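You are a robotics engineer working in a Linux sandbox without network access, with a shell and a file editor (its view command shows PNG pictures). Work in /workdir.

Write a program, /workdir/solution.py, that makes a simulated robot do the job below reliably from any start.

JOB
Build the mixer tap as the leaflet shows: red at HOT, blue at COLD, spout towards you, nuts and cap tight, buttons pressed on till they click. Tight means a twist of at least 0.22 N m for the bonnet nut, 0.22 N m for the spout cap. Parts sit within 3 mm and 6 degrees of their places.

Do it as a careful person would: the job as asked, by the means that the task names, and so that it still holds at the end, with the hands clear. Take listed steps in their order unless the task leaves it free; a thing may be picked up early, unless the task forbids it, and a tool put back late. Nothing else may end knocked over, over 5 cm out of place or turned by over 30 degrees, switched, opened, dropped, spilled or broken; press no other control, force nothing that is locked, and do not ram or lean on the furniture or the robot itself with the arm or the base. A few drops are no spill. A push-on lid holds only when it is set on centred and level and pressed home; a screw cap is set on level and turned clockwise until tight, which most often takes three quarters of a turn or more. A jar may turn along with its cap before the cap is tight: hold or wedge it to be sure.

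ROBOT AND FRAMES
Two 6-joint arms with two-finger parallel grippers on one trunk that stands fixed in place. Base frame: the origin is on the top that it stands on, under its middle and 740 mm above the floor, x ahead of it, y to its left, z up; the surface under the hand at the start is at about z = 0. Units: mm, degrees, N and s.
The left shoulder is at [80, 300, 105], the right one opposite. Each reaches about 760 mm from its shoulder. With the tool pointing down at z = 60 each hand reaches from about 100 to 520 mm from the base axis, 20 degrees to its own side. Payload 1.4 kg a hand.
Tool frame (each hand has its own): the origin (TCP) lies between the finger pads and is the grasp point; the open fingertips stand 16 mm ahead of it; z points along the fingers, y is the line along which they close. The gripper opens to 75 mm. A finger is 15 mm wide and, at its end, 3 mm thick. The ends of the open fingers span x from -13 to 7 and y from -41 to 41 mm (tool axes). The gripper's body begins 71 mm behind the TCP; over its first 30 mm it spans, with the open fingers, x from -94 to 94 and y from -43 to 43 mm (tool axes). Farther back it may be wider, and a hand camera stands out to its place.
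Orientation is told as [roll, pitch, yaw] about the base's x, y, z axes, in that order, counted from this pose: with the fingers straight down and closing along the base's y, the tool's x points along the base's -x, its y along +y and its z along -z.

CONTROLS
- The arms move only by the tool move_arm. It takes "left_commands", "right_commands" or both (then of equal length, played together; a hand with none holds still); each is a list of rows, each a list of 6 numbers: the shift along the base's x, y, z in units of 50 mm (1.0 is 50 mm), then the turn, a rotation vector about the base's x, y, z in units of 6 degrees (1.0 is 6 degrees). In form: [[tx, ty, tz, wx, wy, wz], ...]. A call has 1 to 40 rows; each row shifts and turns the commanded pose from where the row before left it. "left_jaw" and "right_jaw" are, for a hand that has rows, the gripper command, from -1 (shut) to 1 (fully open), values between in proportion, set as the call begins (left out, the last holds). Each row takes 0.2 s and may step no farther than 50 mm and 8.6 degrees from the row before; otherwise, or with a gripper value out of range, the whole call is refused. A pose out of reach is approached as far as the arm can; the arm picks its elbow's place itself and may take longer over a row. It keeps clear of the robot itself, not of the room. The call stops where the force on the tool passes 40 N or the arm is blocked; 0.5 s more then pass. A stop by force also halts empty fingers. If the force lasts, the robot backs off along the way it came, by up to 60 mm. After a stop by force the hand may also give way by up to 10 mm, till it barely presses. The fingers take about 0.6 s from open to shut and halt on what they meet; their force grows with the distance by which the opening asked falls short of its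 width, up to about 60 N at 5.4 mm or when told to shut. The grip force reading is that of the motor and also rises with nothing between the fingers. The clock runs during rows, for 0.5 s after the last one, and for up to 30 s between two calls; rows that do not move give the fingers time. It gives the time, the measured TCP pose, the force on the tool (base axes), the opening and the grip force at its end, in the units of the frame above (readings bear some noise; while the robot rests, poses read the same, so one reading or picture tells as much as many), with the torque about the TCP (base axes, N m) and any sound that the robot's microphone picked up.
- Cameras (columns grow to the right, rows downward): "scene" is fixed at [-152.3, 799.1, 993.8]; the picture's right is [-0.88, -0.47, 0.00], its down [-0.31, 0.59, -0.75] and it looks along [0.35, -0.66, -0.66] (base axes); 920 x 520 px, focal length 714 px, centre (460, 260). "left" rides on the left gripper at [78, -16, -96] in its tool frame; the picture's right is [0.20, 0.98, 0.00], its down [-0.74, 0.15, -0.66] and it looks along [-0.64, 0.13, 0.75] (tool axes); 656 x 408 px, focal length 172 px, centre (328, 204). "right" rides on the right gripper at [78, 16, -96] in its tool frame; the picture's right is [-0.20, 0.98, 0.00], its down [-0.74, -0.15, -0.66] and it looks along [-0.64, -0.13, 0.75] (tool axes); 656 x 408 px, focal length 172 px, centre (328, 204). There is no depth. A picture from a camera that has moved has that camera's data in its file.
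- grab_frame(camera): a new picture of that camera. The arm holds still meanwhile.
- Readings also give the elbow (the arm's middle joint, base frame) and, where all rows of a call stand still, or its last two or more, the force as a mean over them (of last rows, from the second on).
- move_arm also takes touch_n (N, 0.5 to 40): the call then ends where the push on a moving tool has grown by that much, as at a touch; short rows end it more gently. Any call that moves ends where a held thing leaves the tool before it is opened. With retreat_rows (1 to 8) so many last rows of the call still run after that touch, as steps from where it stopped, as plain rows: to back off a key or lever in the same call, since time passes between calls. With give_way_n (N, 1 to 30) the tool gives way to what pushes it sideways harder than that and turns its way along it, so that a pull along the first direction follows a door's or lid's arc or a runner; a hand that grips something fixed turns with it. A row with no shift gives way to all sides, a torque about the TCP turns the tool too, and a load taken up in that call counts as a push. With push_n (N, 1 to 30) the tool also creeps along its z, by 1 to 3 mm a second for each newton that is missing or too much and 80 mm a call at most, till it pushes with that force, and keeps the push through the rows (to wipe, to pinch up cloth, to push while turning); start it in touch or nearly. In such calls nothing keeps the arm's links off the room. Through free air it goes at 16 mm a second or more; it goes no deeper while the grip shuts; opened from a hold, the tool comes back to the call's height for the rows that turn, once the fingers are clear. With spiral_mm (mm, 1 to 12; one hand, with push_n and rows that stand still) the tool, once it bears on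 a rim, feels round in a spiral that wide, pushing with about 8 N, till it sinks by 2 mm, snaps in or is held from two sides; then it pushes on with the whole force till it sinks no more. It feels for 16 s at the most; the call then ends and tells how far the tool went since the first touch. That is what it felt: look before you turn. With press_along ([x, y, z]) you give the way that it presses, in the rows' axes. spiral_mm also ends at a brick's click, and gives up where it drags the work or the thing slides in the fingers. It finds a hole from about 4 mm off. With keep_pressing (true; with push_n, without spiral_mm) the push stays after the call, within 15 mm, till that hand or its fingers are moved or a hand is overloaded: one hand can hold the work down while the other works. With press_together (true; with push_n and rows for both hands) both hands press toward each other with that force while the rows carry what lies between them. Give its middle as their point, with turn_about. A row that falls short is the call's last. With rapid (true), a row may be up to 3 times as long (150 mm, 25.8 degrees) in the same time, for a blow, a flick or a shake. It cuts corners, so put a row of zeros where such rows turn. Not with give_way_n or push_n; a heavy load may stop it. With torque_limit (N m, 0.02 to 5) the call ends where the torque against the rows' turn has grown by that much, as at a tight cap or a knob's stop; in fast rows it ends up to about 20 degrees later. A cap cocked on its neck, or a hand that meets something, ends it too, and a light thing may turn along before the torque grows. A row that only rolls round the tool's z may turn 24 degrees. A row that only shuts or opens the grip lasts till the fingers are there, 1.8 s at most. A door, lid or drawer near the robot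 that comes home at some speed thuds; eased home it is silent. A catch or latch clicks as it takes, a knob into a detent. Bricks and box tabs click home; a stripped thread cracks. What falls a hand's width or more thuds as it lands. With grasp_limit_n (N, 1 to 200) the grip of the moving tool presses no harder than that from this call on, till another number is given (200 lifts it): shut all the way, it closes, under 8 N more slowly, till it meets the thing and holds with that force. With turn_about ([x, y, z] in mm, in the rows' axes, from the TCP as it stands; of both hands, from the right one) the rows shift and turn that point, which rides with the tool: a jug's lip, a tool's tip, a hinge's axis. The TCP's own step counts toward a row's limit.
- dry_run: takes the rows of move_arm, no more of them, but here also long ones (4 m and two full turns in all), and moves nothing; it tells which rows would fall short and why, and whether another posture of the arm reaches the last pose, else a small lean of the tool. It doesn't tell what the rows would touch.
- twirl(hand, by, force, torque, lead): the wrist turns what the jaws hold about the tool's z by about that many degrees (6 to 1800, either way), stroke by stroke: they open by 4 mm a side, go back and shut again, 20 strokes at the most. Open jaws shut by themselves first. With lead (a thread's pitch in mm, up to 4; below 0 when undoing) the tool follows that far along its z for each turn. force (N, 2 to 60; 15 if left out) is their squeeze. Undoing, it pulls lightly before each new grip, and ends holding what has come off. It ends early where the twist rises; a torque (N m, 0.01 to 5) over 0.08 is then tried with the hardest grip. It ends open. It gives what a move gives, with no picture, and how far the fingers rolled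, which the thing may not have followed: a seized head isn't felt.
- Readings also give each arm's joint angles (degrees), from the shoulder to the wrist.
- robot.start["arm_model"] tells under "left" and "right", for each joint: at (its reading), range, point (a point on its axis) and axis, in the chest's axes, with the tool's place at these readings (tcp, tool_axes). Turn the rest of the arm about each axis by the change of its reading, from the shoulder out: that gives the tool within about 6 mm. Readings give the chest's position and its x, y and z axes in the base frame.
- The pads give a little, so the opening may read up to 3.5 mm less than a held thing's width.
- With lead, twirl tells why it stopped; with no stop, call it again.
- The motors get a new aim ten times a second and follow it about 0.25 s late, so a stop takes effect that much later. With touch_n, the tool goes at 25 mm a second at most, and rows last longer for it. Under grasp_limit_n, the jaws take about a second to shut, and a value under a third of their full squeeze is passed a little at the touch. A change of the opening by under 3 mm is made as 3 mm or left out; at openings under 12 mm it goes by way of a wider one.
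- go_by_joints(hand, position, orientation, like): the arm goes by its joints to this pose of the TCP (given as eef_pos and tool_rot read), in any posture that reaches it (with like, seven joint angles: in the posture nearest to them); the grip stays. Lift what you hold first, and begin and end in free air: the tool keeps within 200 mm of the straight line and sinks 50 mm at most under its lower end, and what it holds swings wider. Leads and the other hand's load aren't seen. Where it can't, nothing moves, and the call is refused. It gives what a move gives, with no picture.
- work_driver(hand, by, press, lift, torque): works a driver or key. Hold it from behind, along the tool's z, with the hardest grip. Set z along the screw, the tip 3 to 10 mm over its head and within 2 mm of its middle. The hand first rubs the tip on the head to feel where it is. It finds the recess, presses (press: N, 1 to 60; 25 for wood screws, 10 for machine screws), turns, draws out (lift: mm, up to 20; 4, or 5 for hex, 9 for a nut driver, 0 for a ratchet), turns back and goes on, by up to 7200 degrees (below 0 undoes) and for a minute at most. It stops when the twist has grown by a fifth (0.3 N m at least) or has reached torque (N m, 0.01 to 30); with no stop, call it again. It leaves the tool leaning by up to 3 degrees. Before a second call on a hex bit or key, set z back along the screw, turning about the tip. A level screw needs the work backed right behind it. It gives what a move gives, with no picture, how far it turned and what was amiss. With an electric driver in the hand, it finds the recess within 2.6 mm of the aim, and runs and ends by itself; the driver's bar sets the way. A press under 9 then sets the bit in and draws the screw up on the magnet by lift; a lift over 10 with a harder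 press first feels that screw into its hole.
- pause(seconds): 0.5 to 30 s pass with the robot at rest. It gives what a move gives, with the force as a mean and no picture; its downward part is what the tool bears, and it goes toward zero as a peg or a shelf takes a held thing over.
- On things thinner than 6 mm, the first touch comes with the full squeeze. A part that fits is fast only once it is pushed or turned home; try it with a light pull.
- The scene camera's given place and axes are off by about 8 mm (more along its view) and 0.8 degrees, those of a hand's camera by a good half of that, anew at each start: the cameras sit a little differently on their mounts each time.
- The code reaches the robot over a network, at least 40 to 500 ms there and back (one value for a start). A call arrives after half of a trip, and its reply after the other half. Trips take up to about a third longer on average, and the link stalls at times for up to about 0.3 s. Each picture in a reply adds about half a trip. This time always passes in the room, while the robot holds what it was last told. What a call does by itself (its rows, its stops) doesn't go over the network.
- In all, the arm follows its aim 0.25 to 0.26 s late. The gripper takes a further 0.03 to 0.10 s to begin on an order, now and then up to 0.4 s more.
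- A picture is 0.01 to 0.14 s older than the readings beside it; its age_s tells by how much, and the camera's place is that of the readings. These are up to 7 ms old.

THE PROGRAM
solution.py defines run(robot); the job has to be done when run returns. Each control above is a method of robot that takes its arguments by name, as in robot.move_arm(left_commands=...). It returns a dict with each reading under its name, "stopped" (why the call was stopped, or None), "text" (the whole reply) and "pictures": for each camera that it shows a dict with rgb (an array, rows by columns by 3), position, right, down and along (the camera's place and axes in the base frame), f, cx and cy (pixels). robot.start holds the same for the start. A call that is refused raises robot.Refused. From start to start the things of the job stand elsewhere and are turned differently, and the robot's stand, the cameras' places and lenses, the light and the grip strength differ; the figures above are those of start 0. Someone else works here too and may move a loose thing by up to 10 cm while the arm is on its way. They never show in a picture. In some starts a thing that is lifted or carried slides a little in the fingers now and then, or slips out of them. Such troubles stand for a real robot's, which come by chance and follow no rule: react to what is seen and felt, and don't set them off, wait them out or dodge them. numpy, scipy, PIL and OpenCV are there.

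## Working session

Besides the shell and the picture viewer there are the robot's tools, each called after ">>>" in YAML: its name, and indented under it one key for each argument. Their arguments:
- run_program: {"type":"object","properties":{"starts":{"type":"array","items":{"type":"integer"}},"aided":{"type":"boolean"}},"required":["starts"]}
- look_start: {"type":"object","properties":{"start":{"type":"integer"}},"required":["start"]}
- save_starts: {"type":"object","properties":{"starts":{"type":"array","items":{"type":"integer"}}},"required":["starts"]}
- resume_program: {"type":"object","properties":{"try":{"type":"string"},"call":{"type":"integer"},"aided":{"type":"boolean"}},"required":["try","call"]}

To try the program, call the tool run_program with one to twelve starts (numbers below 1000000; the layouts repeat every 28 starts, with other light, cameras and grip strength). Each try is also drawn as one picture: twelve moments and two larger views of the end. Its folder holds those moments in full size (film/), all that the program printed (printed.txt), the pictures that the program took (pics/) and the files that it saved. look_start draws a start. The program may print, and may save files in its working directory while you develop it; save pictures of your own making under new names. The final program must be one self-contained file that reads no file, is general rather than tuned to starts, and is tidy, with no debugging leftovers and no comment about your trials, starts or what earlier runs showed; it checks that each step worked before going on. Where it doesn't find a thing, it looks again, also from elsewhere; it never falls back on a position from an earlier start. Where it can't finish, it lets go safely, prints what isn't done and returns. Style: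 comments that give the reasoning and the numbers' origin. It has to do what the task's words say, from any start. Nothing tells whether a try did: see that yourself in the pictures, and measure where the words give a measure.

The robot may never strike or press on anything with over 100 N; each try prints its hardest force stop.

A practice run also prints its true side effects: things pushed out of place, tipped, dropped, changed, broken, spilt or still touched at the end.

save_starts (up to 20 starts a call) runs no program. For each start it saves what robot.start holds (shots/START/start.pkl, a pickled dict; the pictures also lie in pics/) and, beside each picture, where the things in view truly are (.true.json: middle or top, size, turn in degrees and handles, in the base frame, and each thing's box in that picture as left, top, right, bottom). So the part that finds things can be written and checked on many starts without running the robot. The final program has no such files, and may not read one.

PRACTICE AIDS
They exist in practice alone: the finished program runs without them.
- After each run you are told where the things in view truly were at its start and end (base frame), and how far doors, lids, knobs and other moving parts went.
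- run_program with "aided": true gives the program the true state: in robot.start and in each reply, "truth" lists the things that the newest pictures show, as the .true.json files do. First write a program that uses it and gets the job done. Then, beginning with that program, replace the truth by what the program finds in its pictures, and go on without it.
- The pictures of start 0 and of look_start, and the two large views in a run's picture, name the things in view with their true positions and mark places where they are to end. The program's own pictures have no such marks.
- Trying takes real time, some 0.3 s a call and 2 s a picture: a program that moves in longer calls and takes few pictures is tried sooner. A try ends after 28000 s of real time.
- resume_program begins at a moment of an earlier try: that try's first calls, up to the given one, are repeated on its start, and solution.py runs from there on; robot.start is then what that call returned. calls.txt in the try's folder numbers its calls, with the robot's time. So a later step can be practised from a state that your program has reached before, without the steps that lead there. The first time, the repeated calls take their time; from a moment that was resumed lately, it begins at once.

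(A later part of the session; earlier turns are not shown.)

```bash
cd /workdir; cat src/30_vision*
```

```text
# ---------------------------------------------------------------------------- seeing

def sample(image, uv):
    """Bilinear look-up at the pixel positions uv (two leading axes), zero outside."""
    return cv2.remap(image, uv.astype(np.float32), None, cv2.INTER_LINEAR)


class Thing:
    """A shape with a pose: in the base frame or, while it is held, in its hand's tool frame."""

    def __init__(self, name, shape, p=None, R=np.eye(3)):
        self.name, self.shape, self.p, self.R, self.hand = name, shape, p, R, None
        self.slots = self.swell_slot = None  # where the scene keeps its uncertainty
        self.swell = 0.0       # share by which light and blur make it look larger than it is
        self.last_place = np.array([300.0, -100.0, 0.0])
        self.loose = True      # someone may move it, and it may slip
        self.sought = False    # whether it has been looked for since it was lost
        self.tried = []        # places and yaws at which a hand has had a go at it
        self.support = None    # share of its edges that the last picture showed, if in view
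        self.firm = 1.0        # the same in the first picture since it last shifted in the hand

    def pose(self):
        if self.hand is None:
            return self.p, self.R
        return self.hand.p + self.hand.R @ self.p, self.hand.R @ self.R

    def middle(self):
        p, R = self.pose()
        return p + R @ self.shape.middle

    def lose(self):
        self.last_place, self.p, self.hand = self.pose()[0], None, None
        self.loose, self.sought = True, False


class Model:
    """How far an arm's readings are from the truth; the pictures teach it."""
    OFFSET, SLACK, SAG = slice(0, 6), slice(6, 12), slice(12, 18)
    SHIFT, TILT, MOUNT = slice(18, 21), slice(21, 23), slice(23, 29)
    # Spreads in mm and degrees, from fitting camera poses to pictures of known things.
    # Slack is the part of a joint's error that changes from move to move.
    PLAY = np.array([0.1, 0.12, 0.12, 0.25, 0.25, 0.25])
    SPREAD = np.r_[1, 1, 1.5, 2.5, 2.5, 2.5, PLAY, 0, 1, 1, 2, 2, 0, 7, 5, 4, 0.7, 1.2,
                   4, 4, 4, 0.6, 0.6, 0.6]

    def __init__(self, scene, start, name):
        self.name, self.side = name, 1 if name == "right" else -1
        self.chain = Chain(start["arm_model"][name], np.array(start["chest position"]))
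        self.errors, self.slots = np.zeros(len(self.SPREAD)), scene.reserve(self.SPREAD)
        self.fingers = scene.add(name + " fingers", hand_shape(self.side, 75), swell=0)
        self.fingers.p, self.fingers.hand, self.fingers.loose = np.zeros(3), self, False
        # The position readings have a bias that the cameras' places have not.
        self.bias = np.zeros(3)
        self.note(start)
        picture, (p, R) = start["pictures"][name], self.read
        self.lens = np.array([78.3, 16.3 * self.side, -96]), R.T @ camera_axes(picture)
        self.bias = np.array(picture["position"]) - R @ self.lens[0] - p
        self.note(start)
        self.last_seen = self.q
        scene.hands.append(self)

    def note(self, reply):
        """Takes over a reply's readings."""
        angles = Rotation.from_euler("xyz", reply[self.name + "_tool_rot"], degrees=True)
        self.read = np.array(reply[self.name + "_eef_pos"]) + self.bias, angles.as_matrix() @ TOOL_DOWN
        listed = np.array(reply[self.name + "_joint angles"])[JOINTS]
        self.q = self.chain.inverse(*self.read, listed)[0]
        self.opening = reply[self.name + "_gripper_width"]
        self.finger_force = reply[self.name + "_finger_force"]
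        self.force = np.array(reply[self.name + "_contact_force"])
        self.locate()

    def bent(self, q):
        """What to add to the joint readings q, and the levers of the hand's weight."""
        p, R, axes, points = self.chain.forward(q)
        levers = (np.cross(UP, p - 110 * R[:, 2] - points) * axes).sum(1) / 300
        e = self.errors
        return e[self.OFFSET] + e[self.SLACK] + e[self.SAG] * levers, levers

    def stand(self):
        """The turn and shift that take the arm's own frame to the world."""
        tilt, foot = turn(np.r_[self.errors[self.TILT], 0]), self.chain.points[0]
        return tilt, foot - tilt @ foot + self.errors[self.SHIFT]

    def locate(self):
        """Works out the tool's true pose, and the motion that each error gives it."""
        bend, levers = self.bent(self.q)
        p, R, axes, points = self.chain.forward(self.q + bend)
        tilt, shift = self.stand()
        self.p, self.R = tilt @ p + shift, tilt @ R
        joints = twists(axes, points + shift)
        self.motions = np.hstack([joints, joints, joints * levers,
                                  free_twists(self.chain.points[0])[:, :5], np.zeros((6, 6))])

    def camera(self):
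        mount = self.errors[self.MOUNT]
        return self.p + self.R @ (self.lens[0] + mount[:3]), self.R @ turn(mount[3:]) @ self.lens[1]


def camera_axes(picture):
    rough = np.array([picture["right"], picture["down"], picture["along"]]).T
    return Rotation.from_matrix(rough).as_matrix()


class View:
    """A hand camera's picture, prepared for finding edges."""

    def __init__(self, hand, picture):
        self.hand, self.rgb, self.focal = hand, picture["rgb"], picture["f"]
        self.centre = np.array([picture["cx"], picture["cy"]]) - 0.5
        R = camera_axes(picture) @ hand.lens[1].T
        self.tcp = np.array(picture["position"]) - R @ hand.lens[0]
        self.q = hand.chain.inverse(self.tcp, R, hand.q)[0]
        self.opening, self.tint = hand.opening, None
        # Brightness and two colour differences, scaled to a common exposure.
        rgb = cv2.GaussianBlur(self.rgb.astype(np.float32), (0, 0), 0.7)
        rgb *= 150 / np.percentile(rgb[::4, ::4].mean(2), 80)
        self.image = cv2.transform(rgb, np.array([[1 / 3] * 3, [1.5, -1.5, 0], [0, 1.5, -1.5]]))
        # The edges' direction as a doubled angle, so that dark-to-light equals light-to-dark;
        # slopes well over 5 grey levels a pixel, twice the wood's grain, all count alike.
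        smooth = cv2.GaussianBlur(self.image, (0, 0), 0.6)
        gx, gy = cv2.Sobel(smooth, -1, 1, 0) / 8, cv2.Sobel(smooth, -1, 0, 1) / 8
        xx, yy, xy = (gx * gx).sum(2), (gy * gy).sum(2), (gx * gy).sum(2)
        self.grain = np.dstack([xx - yy, 2 * xy]) / (xx + yy + 25)[..., None]

    def project(self, points):
        local = (points - self.eye) @ self.axes
        return local[..., :2] / np.maximum(local[..., 2:], 1) * self.focal + self.centre

    def normals(self, points, tangents):
        """Where edge samples fall in the picture, and the edges' normals there."""
        uv = self.project(points)
        along = self.project(points + 0.2 * tangents) - uv
        along /= np.linalg.norm(along, axis=-1, keepdims=True) + 1e-9
        return uv, along[..., ::-1] * (1, -1)

    def pulls(self, points, normals):
        """n x 6: pixels that points move along the normals for a motion (shift, spin)."""
        local = (points - self.eye) @ self.axes
        outward = (normals * local[:, :2]).sum(1) / local[:, 2]
        pull = np.c_[normals, -outward] * (self.focal / local[:, 2:]) @ self.axes.T
        return np.hstack([pull, np.cross(points, pull)])

    def inside(self, points, border=4):
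        uv = self.project(points)
        ahead = (points - self.eye) @ self.axes[:, 2] > 25
        return ahead & (np.abs(uv - self.centre) < self.centre - border).all(-1)

    def mask(self, things):
        """Notes which pixels are clear of these things, with a margin."""
        covered = np.zeros(self.rgb.shape[:2], np.uint8)
        for thing in things:
            p, R = thing.pose()
            for solid in thing.shape.solids:
                uv = np.clip(self.project(solid.corners @ R.T + p), -5000, 5000)
                cv2.fillConvexPoly(covered, cv2.convexHull(uv.round().astype(np.int32)), 1)
        self.clear = 1 - cv2.dilate(covered, np.ones((7, 7))).astype(np.float32)

    def agreement(self, uv, normals):
        """From -1 to 1: how well the picture has edges with these normals at uv."""
        grain = sample(self.grain, uv)
        return (grain[..., 0] * (normals[..., 0] ** 2 - normals[..., 1] ** 2)
                + grain[..., 1] * 2 * normals[..., 0] * normals[..., 1])

    def nearest_edges(self, uv, normals, reach):
        """Pixels along each normal to the nearest clear edge, and a trust in it from 0 to 1."""
        steps = np.arange(-reach - 1.5, reach + 1.6, 0.5)
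        profile = sample(self.image, uv[:, None] + steps[:, None] * normals[:, None])
        slope = np.linalg.norm(profile[:, 2:] - profile[:, :-2], axis=2)
        slope, steps = (slope[:, :-2] + 2 * slope[:, 1:-1] + slope[:, 2:]) / 4, steps[3:-3]
        before, here, after = slope[:, :-2], slope[:, 1:-1], slope[:, 2:]
        merit = ((here >= before) & (here > after)) * np.minimum(here, 15)
        merit = merit * np.exp(-0.5 * (steps / (0.6 * reach)) ** 2)
        best = np.arange(len(uv)), merit.argmax(1)
        a, b, c = before[best], here[best], after[best]
        fine = np.clip(0.5 * (a - c) / np.minimum(a - 2 * b + c, -1e-6), -0.5, 0.5)
        return steps[best[1]] + 0.5 * fine, (merit[best] > 0) * np.clip((b - 2) / 5, 0, 1)


class Scene:
    """All poses and both arms' errors, with their joint uncertainty: a Kalman filter.

    Each picture is explained by the edges of the things that are known. That finds the
    camera, and so the fingers, among the things to some tenths of a millimetre, where the
    readings alone are off by a centimetre."""
    SLIDE = (1.5, 0.1, 2, 0.2, 3, 0.2)  # a held part can shift and turn only along the pads

    def __init__(self):
        self.cov = np.zeros((0, 0))
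        self.things, self.hands, self.props = [], [], []

    def reserve(self, spread):
        first = len(self.cov)
        self.cov = np.pad(self.cov, (0, len(spread)))
        slots = slice(first, len(self.cov))
        self.loosen(slots, spread)
        return slots

    def loosen(self, slots, spread):
        self.cov[slots, slots] += np.diag(np.square(spread, dtype=float))

    def add(self, name, shape, swell=0.5):
        """A thing whose place isn't known yet; its edges may seem so many mm too far out."""
        thing = Thing(name, shape)
        thing.slots = self.reserve(np.zeros(6))
        thing.swell_slot = self.reserve([swell / shape.size]).start
        self.things.append(thing)
        return thing

    def put(self, thing, p, R, spread, hand=None):
        """Gives a thing a fresh pose; the spread is in mm along, then degrees about, the axes."""
        thing.p, thing.R, thing.hand = np.array(p, float), R, hand
        self.cov[thing.slots], self.cov[:, thing.slots] = 0, 0
        self.loosen(thing.slots, spread)

    def hand_over(self, thing, p, R, hand):
        """Gives a thing to a hand, at a pose in its tool frame."""
        self.put(thing, p, R, (1, 0.4, 0.6, 0.5, 1.5, 0.7), hand)
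        self.doubt_size(thing)
        thing.firm = 0

    def doubt_size(self, thing):
        """Before another background its edges seem to lie otherwise; that is not to pass for depth."""
        self.cov[thing.swell_slot, thing.swell_slot] += (0.4 / thing.shape.size) ** 2

    def pin(self, thing):
        """Lets a fixed thing define the frame from now on."""
        rows = self.cov[thing.slots]
        self.cov -= rows.T @ np.linalg.solve(rows[:, thing.slots] + 1e-6 * np.eye(6), rows)

    def known(self):
        return [thing for thing in self.things if thing.p is not None]

    def apply(self, step):
        for hand in self.hands:
            hand.errors += step[hand.slots]
            hand.locate()
        for thing in self.known():
            thing.p = thing.p + step[thing.slots][:3]
            thing.R = turn(step[thing.slots][3:]) @ thing.R
            thing.swell += step[thing.swell_slot]

    def motions(self, thing, view):
        """6 x state: how each unknown moves the thing against the camera."""
        motions, hand = np.zeros((6, len(self.cov))), view.hand
        motions[:, thing.slots] = free_twists(thing.pose()[0], hand.R if thing.hand else np.eye(3))
        motions[:3, thing.swell_slot] = view.eye - thing.middle()  # larger looks like nearer
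        if thing.hand is None:
            motions[:, hand.slots] = -hand.motions
        motions[:, hand.slots][:, hand.MOUNT] = -free_twists(view.eye, hand.R)
        return motions

    def hidden(self, points, view, things, owners=None):
        hidden = ~view.inside(points)
        for number, thing in enumerate(things + self.props):
            p, R = thing.pose()
            local, eye = (points - p) @ R, (view.eye - p) @ R
            # Edges lie on solids, so these shrink a little; but keep clear of the fingers' outline.
            grow = np.full(len(points), 0.5 if thing is view.hand.fingers else -0.6)
            if owners is not None:
                grow[owners == number] = -0.6
            for solid in thing.shape.solids:
                hidden |= solid.hides(local, eye, grow)
        return hidden

    def in_sight(self, view):
        """The edge samples that the camera should see, by thing, in the thing's frame."""
        things = [t for t in self.known() if t.hand in (None, view.hand)]
        marks, points = [], []
        for thing in things:
            p, R = thing.pose()
            marks.append(thing.shape.edges((view.eye - p) @ R))
            points.append(marks[-1][:, :3] @ R.T + p)
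        owners = np.concatenate([np.full(len(m), k) for k, m in enumerate(marks)])
        shown = ~self.hidden(np.vstack(points), view, things, owners)
        sight = {thing: marks[k][shown[owners == k]] for k, thing in enumerate(things)}
        if view.opening < 30 or any(t.hand and t.loose for t in things):
            del sight[view.hand.fingers]  # they cover each other, and bend on what they hold
        return {thing: marks for thing, marks in sight.items() if len(marks) >= 6}

    @staticmethod
    def drawn(thing, marks, view):
        p, R = thing.pose()
        points = marks[:, :3] @ R.T + p + thing.swell * (view.eye - thing.middle())
        return (points, *view.normals(points, marks[:, 3:6] @ R.T))

    def support(self, thing, marks, view):
        """The share of a thing's edge samples that have an edge of the picture under them."""
        _, uv, normals = self.drawn(thing, marks, view)
        off, trust = view.nearest_edges(uv, normals, 1.5)
        along = view.agreement(uv[None], normals[None])[0]
        return np.mean((np.abs(off) < 0.9) & (trust > 0.3) & (along > 0.1))

    def swing(self, thing, view):
        """Turns a thing that swivels about its own axis to where its edges are met best."""
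        marks = view.sight[thing]

        def fit(R):
            uv, normals = view.normals(marks[:, :3] @ R.T + thing.p, marks[:, 3:6] @ R.T)
            return view.agreement(uv[None], normals[None]).mean()

        thing.R = max((turn(angle * UP) @ thing.R for angle in np.arange(-25, 25, 0.4)), key=fit)
        thing.support = self.support(thing, marks, view)

    def patches(self, view, sight):
        """For each patch: its thing, its shift by the unknowns, and the shifts that match it."""
        found = []
        for thing, marks in sight.items():
            points, uv, normals = self.drawn(thing, marks, view)
            motions = self.motions(thing, view)
            for patch in np.unique(marks[marks[:, 6] >= 0, 6]):
                mine = marks[:, 6] == patch
                if mine.sum() < 6:
                    continue
                middle = points[mine].mean(0)
                shift = view.pulls(np.array([middle, middle]), np.eye(2)) @ motions
                reach = int(np.clip(3.5 * np.sqrt(np.trace(shift @ self.cov @ shift.T)), 4, 36))
                steps = np.arange(-reach, reach + 1.0)
                grid = np.stack(np.meshgrid(steps, steps), -1).reshape(-1, 2)
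                score = view.agreement(grid[:, None] + uv[mine], normals[mine]).mean(1)
                square = score.reshape(len(steps), -1)
                peaks = np.flatnonzero(square == cv2.dilate(square, np.ones((5, 5))))
                peaks = peaks[np.argsort(-score[peaks])[:10]]
                # Samples closer than 4 pixels repeat each other; clutter alone scores about 0.25.
                count = min(mine.sum() * view.focal / np.linalg.norm(middle - view.eye), mine.sum(), 40)
                spread = 0.6 * np.linalg.inv(normals[mine].T @ normals[mine] / mine.sum() + 0.005 * np.eye(2))
                found.append((thing, shift, grid[peaks], (score[peaks] - 0.25) * count, spread))
        return sorted(found, key=lambda patch: -patch[3][0])

    def match(self, view, sight):
        """The correction that best explains where the patches are, and the things it shows.

        A beam search: each patch that is matched narrows where the others may be."""
        patches = self.patches(view, sight)
        if not patches:
            return np.zeros(len(self.cov)), set()
        shifts = np.vstack([patch[1] for patch in patches])
        joint = shifts @ self.cov @ shifts.T
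        for k, patch in enumerate(patches):
            joint[2 * k:2 * k + 2, 2 * k:2 * k + 2] += patch[4]
        beam = [(0.0, np.zeros(len(joint)), joint, {})]
        for k, (_, _, peaks, worth, spread) in enumerate(patches):
            pair, grown = slice(2 * k, 2 * k + 2), list(beam)
            for score, mean, cov, picks in beam:
                inverse, off = np.linalg.inv(cov[pair, pair]), peaks - mean[pair]
                gain = (worth - 0.5 * ((off @ inverse) * off).sum(1)
                        + 0.5 * np.log(np.linalg.det(inverse @ spread)))
                lever = cov[:, pair] @ inverse
                for j in np.flatnonzero(gain > (-4 if len(picks) < 2 else 0))[:4]:
                    grown.append((score + gain[j], mean + lever @ off[j], cov - lever @ cov[pair],
                                  {**picks, k: peaks[j]}))
            beam = sorted(grown, key=lambda guess: -guess[0])[:16]
        picks = beam[0][3]
        if not picks:
            return np.zeros(len(self.cov)), set()
        rows = np.array([(2 * k, 2 * k + 1) for k in picks]).ravel()
        weights = np.linalg.solve(joint[np.ix_(rows, rows)], np.concatenate(list(picks.values())))
        return self.cov @ shifts[rows].T @ weights, {patches[k][0] for k in picks}

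    def evidence(self, view, sight, reach):
        """Information matrix and vector that the edges give on the unknowns."""
        matrix, vector = np.zeros_like(self.cov), np.zeros(len(self.cov))
        for thing, marks in sight.items():
            points, uv, normals = self.drawn(thing, marks, view)
            off, trust = view.nearest_edges(uv, normals, reach)
            pulls = view.pulls(points, normals)
            weight = trust / (1 + (off / (0.3 * reach)) ** 2) / 0.5 ** 2  # half a pixel a sample
            own, pull = (pulls.T * weight) @ pulls, (pulls.T * weight) @ off
            # Light and blur move all of a thing's edges alike, however many samples there are:
            # by about 0.2 pixels across the view, and in depth as if it were that much larger.
            middle = points.mean(0)
            depth = np.linalg.norm(middle - view.eye)
            size = np.linalg.norm(points - middle, axis=1).mean()
            blur = 0.2 * depth / view.focal
            common = free_twists(middle, aligning(UP, middle - view.eye)) * blur
            common *= np.r_[1, 1, max(1, depth / size / 2), np.full(3, 1 / size / RAD)]
            damp = np.linalg.inv(np.eye(6) + own @ common @ common.T)
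            motions = self.motions(thing, view)
            matrix += motions.T @ damp @ own @ motions
            vector += motions.T @ damp @ pull
        return matrix, vector

    def absorb(self, view):
        """Fits the scene to a picture and notes how well each thing in view showed."""
        hand = view.hand
        kept = np.exp(-np.abs(view.q - hand.last_seen).sum() / 40)  # slack changes as joints turn
        slack = np.arange(len(self.cov))[hand.slots][hand.SLACK]
        hand.errors[hand.SLACK] *= kept
        self.cov[slack] *= kept
        self.cov[:, slack] *= kept
        self.cov[slack, slack] += hand.PLAY ** 2 * (1.2 - kept ** 2)
        hand.q = hand.last_seen = view.q
        hand.fingers.shape = hand_shape(hand.side, round(view.opening, 1))

        def shift(step):
            self.apply(step)
            view.eye, view.axes = hand.camera()

        shift(np.zeros(len(self.cov)))
        sight = self.in_sight(view)
        slid = [thing for thing, marks in sight.items() if thing.hand and thing.loose
                and self.support(thing, marks, view) < 0.8 * thing.firm]
        for thing in slid:
            self.loosen(thing.slots, self.SLIDE)
            self.doubt_size(thing)
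        total, matched = self.match(view, sight)
        shift(total)
        view.sight = self.in_sight(view)
        used = {thing: marks for thing, marks in view.sight.items() if thing in matched}
        for reach in (3, 2.5, 2, 2, 1.5, 1.5):
            matrix, vector = self.evidence(view, used, reach)
            gain = self.cov @ np.linalg.inv(np.eye(len(total)) + matrix @ self.cov)
            step = gain @ (vector + matrix @ total) - total
            shift(step)
            total = total + step
        self.cov = (gain + gain.T) / 2
        view.mask([thing for thing in self.known() if thing.hand is hand])
        for thing in self.things:
            thing.support = None
        for thing, marks in view.sight.items():
            thing.support = self.support(thing, marks, view)
        for thing in slid:
            thing.firm = max(thing.support or 0, 0.5)
```

```bash
cd /workdir; cat src/35_find* src/25_parts*; cat build.py lg.sh ed.py
```

```text
# ---------------------------------------------------------------------------- finding

# The part of the table that the arms reach, as a grid of cells.
CELL, CORNER = 2.0, np.array([40.0, -580.0])
XS, YS = np.arange(CORNER[0], 720, CELL), np.arange(CORNER[1], 440, CELL)
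GRID = np.stack(np.meshgrid(XS, YS, indexing="ij"), -1)

# Middle and half width of each colour, as logarithms of brightness, red/green and blue/green,
# all counted from those of the table's wood: that takes out the light and the camera's cast.
COLOURS = {
    "wood": ((-0.2, 0, 0), (0.8, 0.08, 0.15)),
    "teak": ((-0.7, 0.12, 0.07), (0.3, 0.09, 0.15)),
    "dark": ((-0.8, -0.16, 0.3), (0.55, 0.12, 0.17)),
    "pale": ((0.3, -0.16, 0.28), (0.65, 0.1, 0.14)),
    "white": ((0.6, -0.16, 0.28), (0.4, 0.1, 0.14)),
    "brass": ((-0.3, 0.1, -0.95), (0.9, 0.25, 0.65)),
    "red": ((-0.6, 0.9, 0.1), (0.8, 0.55, 0.45)),
    "blue": ((-0.5, -0.55, 0.9), (0.8, 0.5, 0.45)),
}


# The headings to try for a thing that is round, that has two like ends, or neither.
ROUND, LONG, POINTED = (0,), tuple(range(0, 180, 4)), tuple(range(0, 360, 4))
YAWS = range(0, 360, 5)


def slants(*rings):
    """Rotations that tip a thing over by so many degrees, each towards so many sides."""
    return [turn(tip * side) for tip, count in rings for side in circle(1, 0, count=count)]


def at_height(xy, z):
    return np.concatenate([xy, np.full(xy.shape[:-1] + (1,), z)], -1)


class Search:
    """Looks for things in several pictures at once: first by colour, then by their edges."""

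    def __init__(self, scene, views):
        self.scene, self.views, self.layers, self.maps = scene, views, {}, {}
        for view in views:
            if view.tint is None:
                view.tint = self.tint(view)

    @staticmethod
    def tint(view):
        """A picture's colours, counted from the commonest warm colour on the table."""
        logs = np.log(cv2.GaussianBlur(view.rgb.astype(np.float32), (0, 0), 0.7) + 4)
        tint = cv2.transform(logs, np.array([[1 / 3] * 3, [1, -1, 0], [0, -1, 1]]))
        spots = at_height(GRID[40:230:5, 60:-90:5].reshape(-1, 2), 0)
        uv = view.project(spots[view.inside(spots)])[None]
        seen = sample(tint, uv)[0][sample(view.clear, uv)[0] > 0.5] if uv.size else np.zeros((0, 3))
        seen = seen[seen[:, 2] < -0.28]
        if len(seen) < 30:
            return np.full_like(tint, 9)
        some = seen[::len(seen) // 200 + 1]
        crowd = np.exp(-(((some[:, None] - some) / (0.25, 0.04, 0.07)) ** 2).sum(2)).sum(1)
        alike = (np.abs(seen - some[crowd.argmax()]) < (0.4, 0.08, 0.15)).all(1)
        return tint - np.median(seen[alike], 0)

    def looks(self, colour, points):
        """For each picture: how much some points have the colour, and how well they are seen."""
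        points = points.astype(np.float32)
        middle, width = np.array(COLOURS[colour], np.float32)
        for view in self.views:
            if (view, colour) not in self.maps:
                distance = (((view.tint - middle) / width) ** 2).sum(2)
                self.maps[view, colour] = np.dstack([1 / (1 + distance ** 3), view.clear])
            local = (points - view.eye.astype(np.float32)) @ view.axes.astype(np.float32)
            depth = np.maximum(local[..., 2:], 1)
            found = sample(self.maps[view, colour], local[..., :2] / depth * view.focal + view.centre)
            yield found[..., 0], found[..., 1] * (250 ** 2 / (local * local).sum(2)) ** 1.5

    def share(self, colour, points):
        """The same as a mean over the pictures, the nearer ones counting for more."""
        looks = list(self.looks(colour, points))
        return sum(a * b for a, b in looks) / (sum(b for _, b in looks) + 0.02)

    def layer(self, colour, z):
        key = colour, round(z / 2) * 2
        if key not in self.layers:
            self.layers[key] = self.share(colour, at_height(GRID, key[1]))
        return self.layers[key]

    def by_colour(self, shape, z, attitudes, area, count=8):
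        """The likeliest poses of a shape with its origin at height z: (score, p, R)."""
        best, which = np.zeros(GRID.shape[:2], np.float32), np.zeros(GRID.shape[:2], int)
        for number, R in enumerate(attitudes):
            score = np.zeros_like(best)
            for colour, point, weight in shape.skin:
                x, y, up = R @ point
                move = np.array([[1, 0, -round(y / CELL)], [0, 1, -round(x / CELL)]], np.float32)
                score += weight * cv2.warpAffine(self.layer(colour, z + up), move, best.shape[::-1],
                                                 flags=cv2.INTER_NEAREST)
            which[score > best] = number
            best = np.maximum(best, score)
        best = cv2.GaussianBlur(best, (0, 0), 0.7) * area
        peaks = np.argwhere((best == cv2.dilate(best, np.ones((11, 11)))) & (best > 0.08))
        peaks = sorted(map(tuple, peaks), key=lambda cell: -best[cell])[:count]
        return [(best[cell], np.r_[GRID[cell], z], attitudes[which[cell]]) for cell in peaks]

    def by_edges(self, shape, p, R, turns):
        """The pose near by at which the shape's edges are met best: (score, p, R)."""
        others = [t for t in self.scene.known() if t.hand is None] + [Thing("guess", shape, p, R)]
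        sights = []
        for view in sorted(self.views, key=lambda view: np.linalg.norm(view.eye - p))[:7]:
            marks = shape.edges((view.eye - p) @ R)
            points = marks[:, :3] @ R.T + p
            shown = ~self.scene.hidden(points, view, others)
            shown &= sample(view.clear, view.project(points)[None])[0] > 0.9
            if shown.sum() > 0.25 * len(marks):
                normals = view.normals(points[shown], marks[shown, 3:6] @ R.T)[1]
                weight = shown.mean() * (250 / np.linalg.norm(view.eye - p)) ** 2
                sights.append((view, points[shown] - p, normals, weight))
        best = (0.0, p, 0.0)
        for step, count in ((1.5, 4), (0.5, 2)) if sights else ():
            steps = np.arange(-count, count + 1) * step
            places = best[1] + at_height(np.stack(np.meshgrid(steps, steps), -1).reshape(-1, 2), 0)
            for angle in best[2] + (steps / 2 if turns else np.zeros(1)):
                score = sum(weight * view.agreement(view.project(
                    places[:, None] + offsets @ turn(angle * UP).T), normals).mean(1)
                    for view, offsets, normals, weight in sights)
                score = score / (sum(sight[3] for sight in sights) + 0.1)
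                if score.max() > best[0]:
                    best = (score.max(), places[score.argmax()], angle)
        return best[0], best[1], turn(best[2] * UP) @ R

    def candidates(self, shape, z, attitudes, area):
        """Poses that both colour and edges speak for, the best first: (colour, edges, p, R)."""
        found = [(colour, *self.by_edges(shape, p, R, len(attitudes) > 1))
                 for colour, p, R in self.by_colour(shape, z, attitudes, area)]
        return sorted(found, key=lambda guess: -guess[0] ** 0.5 * guess[1])

    def fallen(self, shape, headings, near, within, heights):
        """The best pose for a shape that may lie anyhow on a relief: (share of edges met, p, R)."""
        tips = [(0, 1), (20, 6), (40, 12), (65, 16), (90, 24)] if headings == ROUND else [(0, 1), (12, 8), (25, 12)]
        attitudes = [tip @ turn(angle * UP) for tip in slants(*tips) for angle in headings[::2]]
        guesses = self.in_space(shape, attitudes, near, within, heights)
        found = [(colour, *self.refine(shape, p, R)) for colour, p, R in guesses]
        found = [guess for guess in found if -4 < gap(shape, *guess[2:], 0 * heights) and gap(shape, *guess[2:], heights) < 5]
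        return max(found, key=lambda guess: guess[0] ** 0.3 * guess[1], default=(0, 0, None, None))[1:]

    def in_space(self, shape, attitudes, near, within, heights):
        """As by_colour, but at all heights up to the relief: (score, p, R)."""
        step = np.clip(shape.size / 4, 2.5, 5)
        # A round thing has its colours all the way down.
        levels = (1, 0.65, 0.3) if shape.size < 40 else (1,)
        skin = [(colour, point * (1, 1, level) - shape.middle, weight / len(levels))
                for colour, point, weight in shape.skin for level in levels]
        pad = int(max(np.linalg.norm(point) for _, point, _ in skin) / step) + 2
        low = np.r_[np.maximum(near[:2] - within, (80, -480)), 0]
        high = np.r_[np.minimum(near[:2] + within, (580, 400)), 135]
        ranges = [a + step * np.arange(-pad, (b - a) // step + pad) for a, b in zip(low, high)]
        cells = np.stack(np.meshgrid(*ranges, indexing="ij"), -1)
        taken = relief([thing for thing in self.scene.known() if thing.hand is None])
        free = cells[..., 2] > under(taken, cells[:, :, :1]) - 2
        space = {colour: np.array([self.share(colour, slab) for slab in cells]) * free
                 for colour in {colour for colour, _, _ in skin}}
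        inner = (slice(pad, -pad),) * 3
        cells, found = cells[inner], []
        borne = under(cv2.dilate(heights, disc(min(shape.size, 60))), cells[:, :, :1])
        for R in attitudes:
            score = np.zeros(cells.shape[:3], np.float32)
            for colour, point, weight in skin:
                first = pad + (R @ point / step).round().astype(int)
                score += np.float32(weight) * space[colour][tuple(map(slice, first, first + score.shape))]
            drop = -((shape.cloud - shape.middle) @ R[2]).min()
            score *= (cells[..., 2] > drop - step) & (cells[..., 2] < borne + drop + step)
            for _ in range(3):
                cell = np.unravel_index(score.argmax(), score.shape)
                found.append((score[cell], cells[cell], R))
                score[tuple(slice(max(0, k - 5), k + 6) for k in cell)] = 0
        kept = []
        for score, middle, R in sorted(found, key=lambda guess: -guess[0]):
            if score > 0.1 and sum(np.linalg.norm(middle - other[1]) < 20 for other in kept) < 15:
                kept.append((score, middle, R))
        return [(score, middle - R @ shape.middle, R) for score, middle, R in kept[:60]]

    def refine(self, shape, p, R):
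        """Slides and turns a guess on to the pictures' nearest edges: (share of edges met, p, R)."""
        guess = Thing("guess", shape, p, R)
        others = [thing for thing in self.scene.known() if thing.hand is None] + [guess]
        views = sorted(self.views, key=lambda view: np.linalg.norm(view.eye - p) + 999 * (not view.inside(p)))[:4]
        stiffness = np.diag(np.r_[1, 1, 1, np.full(3, (shape.size * RAD) ** 2)])
        for reaches in ((6, 5, 4), (3, 2.5, 2, 1.5), ()):
            sight = {}
            for view in views:
                marks = shape.edges((view.eye - guess.p) @ guess.R)
                points = marks[:, :3] @ guess.R.T + guess.p
                shown = ~self.scene.hidden(points, view, others)
                shown &= sample(view.clear, view.project(points)[None])[0] > 0.9
                if shown.sum() > 6:
                    sight[view] = marks[shown]
            for reach in reaches:
                middle, matrix, vector = guess.middle(), stiffness.copy(), np.zeros(6)
                for view, marks in sight.items():
                    points, uv, normals = Scene.drawn(guess, marks, view)
                    off, trust = view.nearest_edges(uv, normals, reach)
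                    pulls = view.pulls(points, normals) @ free_twists(middle)
                    weight = trust / (1 + (off / (0.4 * reach)) ** 2)
                    matrix, vector = matrix + (pulls.T * weight) @ pulls, vector + (pulls.T * weight) @ off
                step = np.linalg.solve(matrix, vector)
                guess.R = turn(step[3:]) @ guess.R
                guess.p = middle + step[:3] - guess.R @ shape.middle
        met = sum(self.scene.support(guess, marks, view) * len(marks) for view, marks in sight.items())
        return met / (sum(map(len, sight.values())) + 0.3 * len(shape.marks)), guess.p, guess.R


# The parts' dimensions were measured by fitting these edges to calibrated pictures.
BOARD, SIDE_TOP, MIDDLE_TOP, PITCH = F(30.6), F(74.1), F(108.9), 100.0


def strip(xs, ys, z, counts=(2, 6)):
    return [(x, y, z) for x in np.linspace(*xs, counts[0]) for y in np.linspace(*ys, counts[1])]


def body_shape():
    """The board with its three posts: HOT at +y, the front at -x."""
    shape, wide, long = Shape(), F(41.2), F(148.6)
    shape.box((-wide, wide), (-long, long), (0, BOARD))
    shape.line((wide, -long, BOARD), (wide, long, BOARD), step=10)
    shape.line((-wide, -long, 0), (-wide, long, 0), step=10)
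    outer = F(13.5)
    shape.rim(outer, MIDDLE_TOP).rim(F(7.7), MIDDLE_TOP).drum(F(13.1), BOARD, MIDDLE_TOP, patch=-1)
    near, far, inner, outer = F(-40.2), F(-29.2), F(69.9), F(130.4)
    for patch, sign, colour in ((1, 1, "red"), (4, -1, "blue")):
        y = sign * PITCH
        shape.rim(F(14.6), SIDE_TOP, 0, y, patch).rim(F(9.5), SIDE_TOP, 0, y, patch)
        shape.drum(F(14.1), BOARD, SIDE_TOP, y=y, patch=patch)
        label = [(near, sign * inner, BOARD), (far, sign * inner, BOARD),
                 (far, sign * outer, BOARD), (near, sign * outer, BOARD)]
        for a, b in zip(label, label[1:] + label[:1]):
            shape.line(a, b, patch + 1, step=4)
        shape.rim(F(4.4), BOARD, -31, sign * 139, patch + 1).rim(F(4.4), BOARD, 31, sign * 139, patch + 2)
        shape.line((-wide, sign * long, BOARD), (wide, sign * long, BOARD), patch + 2)
        shape.paint(colour, strip((-38, -32), (sign * 76, sign * 124), BOARD), 0.45)
    return shape.paint("teak", strip((-20, 30), (-55, 55), BOARD), 0.1)


def plate_shape(colour, half, top, rim, holes):
    """A strip with round ends and a hole for each post."""
    shape = Shape()
    for patch, y in enumerate((0, PITCH, -PITCH)):
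        shape.rim(holes[patch > 0], top, 0, y, patch)
    for patch, sign in ((1, 1), (2, -1)):
        shape.rim(rim, top, 0, sign * (half - rim), patch, arc=(90 - 90 * sign, 270 - 90 * sign))
        shape.line((sign * rim, -PITCH, top), (sign * rim, PITCH, top))
    shape.solid(np.vstack([circle(rim, z, 0, y) for z in (0, top) for y in (half - rim, rim - half)]))
    shape.paint(colour, [(0, y, top) for y in (0, PITCH, -PITCH)], -0.3)
    shape.paint(colour, strip((-35, 35), (-110, 110), top) + [(0, 138, top), (0, -138, top)], -0.7)
    return shape.paint(colour, strip((-21, 21), (-110, 110), top, (2, 12)))


def round_shape(colour, radius, top, rim, hole=None, foot=True):
    """An upright cylinder whose top face has the radius rim, and perhaps a hole."""
    shape = Shape().rim(rim, top).drum(radius, 0, top - max(0, radius - rim), outline=top > 12)
    if foot:
        shape.rim(radius, 0)
    if hole:
        shape.rim(hole, top)
    shape.paint(colour, circle(1, top, count=3), -0.3 if hole else 0.3)
    shape.paint(colour, circle(1.3 * radius + 3, top), -1)
    return shape.paint(colour, circle((rim + (hole or 0)) / 2, top, count=10))


def cartridge_shape(colour):
    radius, shoulder = F(9.5), F(27.6)
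    shape = Shape().drum(radius, 0, shoulder).rim(radius, 0).rim(F(9.3), shoulder)
    shape.drum(F(4.7), shoulder, 65).rim(F(5.0), F(65.1))
    return shape.paint(colour, circle(7, shoulder, count=10), 1.3).paint("brass", circle(2, 65), 0.3)


def button_shape(colour):
    """A chamfered cap."""
    radius, brim = F(10.0), F(9.0)
    shape = Shape().rim(radius, brim).rim(F(7.1), 12).rim(F(9.7), 0)
    shape.solid(np.vstack([circle(radius, 0), circle(radius, brim), circle(7.2, 12)]))
    return shape.paint(colour, circle(5, 12, count=10)).paint(colour, circle(15, 12), -1)


def cap_shape():
    """Chrome with a tall chamfer; its side mirrors the table and hardly shows."""
    radius, brim, rim, top = F(20.4), F(13.0), F(17.9), F(19.1)
    shape = Shape().rim(rim, top).rim(radius, brim).rim(radius, 0)
    shape.solid(np.vstack([circle(radius, 0), circle(radius, brim), circle(rim, top)]))
    return shape.paint("pale", circle(9, top, count=10), 1.3).paint("pale", circle(29, top), -1)


def spout_shape():
    """The hub stands at the origin; the tube runs along -x, where it is to point."""
    top, radius, tube, reach = F(32.6), F(20.4), F(8.9), F(-152.4)
    shape = Shape().rim(radius, top).rim(F(14.2), top).drum(radius, 0, top).rim(F(20.0), 0)
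    path = [(-22, 0, F(17.4)), (-70, 0, F(31.8)), (-120, 0, F(51.5)), (-145, 0, F(53.7))]
    for a, b, patch in zip(path, path[1:], (0, 1, 2)):
        shape.rod(a, b, tube, patch=patch)
    shape.drum(F(11.1), 28, 41, x=reach, patch=2).rim(F(11.3), F(39.7), x=reach, patch=2, arc=(80, 280))
    shape.paint("pale", [(-50, 0, 33), (-95, 0, 48), (-125, 0, 60), (-140, 0, 60)], 0.4)
    shape.paint("teak", strip((-120, -35), (-20, 20), -2, (6, 2)), 0.4)  # its cradle
    shape.paint("pale", circle(4, top, count=4), -0.5)
    return shape.paint("pale", circle(17, top, count=8), 0.5)


SHAPES = {
    "body": body_shape(),
    "base plate": plate_shape("dark", F(127.6), 5, F(27.2), (F(14.0), F(15.1))),
    "deck cover": plate_shape("pale", F(128.6), 16, F(28.0), (F(14.1), F(15.0))),
    "valve seat": round_shape("dark", F(9.2), 10, F(9.4), F(4.0)),
    "hot cartridge": cartridge_shape("red"),
    "cold cartridge": cartridge_shape("blue"),
    "bonnet nut": round_shape("brass", F(19.3), 14, F(18.5), F(5.8)),
    "bell cover": round_shape("pale", F(26.0), 33, F(21.1), F(7.4)),
    "tap knob": round_shape("white", F(20.7), 24, F(19.5), F(5.7)),
    "hot button": button_shape("red"),
    "cold button": button_shape("blue"),
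    "diverter": round_shape("brass", F(7.5), 29, F(6.9)),
    "bearing ring": round_shape("dark", F(20.4), 8, F(20.6), F(14.0)),
    "spout": spout_shape(),
    "spout cap": cap_shape(),
}

# What some parts are laid out on, in the part's frame; it stays behind as an obstacle.
PROPS = {
    "base plate": Shape().box((-21, 21), (-58, 58), (-14, 0)),
    "spout": Shape().box((-172, 23), (-22, 22), (-8, 0)).box((-170, -136), (-19, 19), (0, 28)),
    **dict.fromkeys(("hot cartridge", "cold cartridge", "diverter"), Shape().drum(30, -6, 11)),
}
import glob,re,sys
s=''.join(open(f).read() for f in sorted(glob.glob('/workdir/src/[0-9]*.py')))
s=re.sub(r'\bF\(([-0-9.]+)\)',r'\1',s)
for f in sys.argv[1:]: s+=open(f).read()
compile(s,'solution.py','exec'); open('/workdir/solution.py','w').write(s)
#!/bin/bash
# lg.sh run_dir step [width] : one step of the log
awk -v a="step $2 " 'f&&index($0,"== ")==1{exit} index($0,"== ")==1&&index($0,a){f=1} f' runs/$1/log.txt | sed -e "s/ (right hand)//; s/'//g; s/  */ /g; s/\[ /[/g; s/ \]/]/g" | cut -c1-${3:-190}
def sub(f,a,b):
    f=f if '.' in f else __import__('glob').glob(f'/workdir/src/{f}*.py')[0]
    s=open(f).read(); assert s.count(a)==1,(f,a,s.count(a)); open(f,'w').write(s.replace(a,b))
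```

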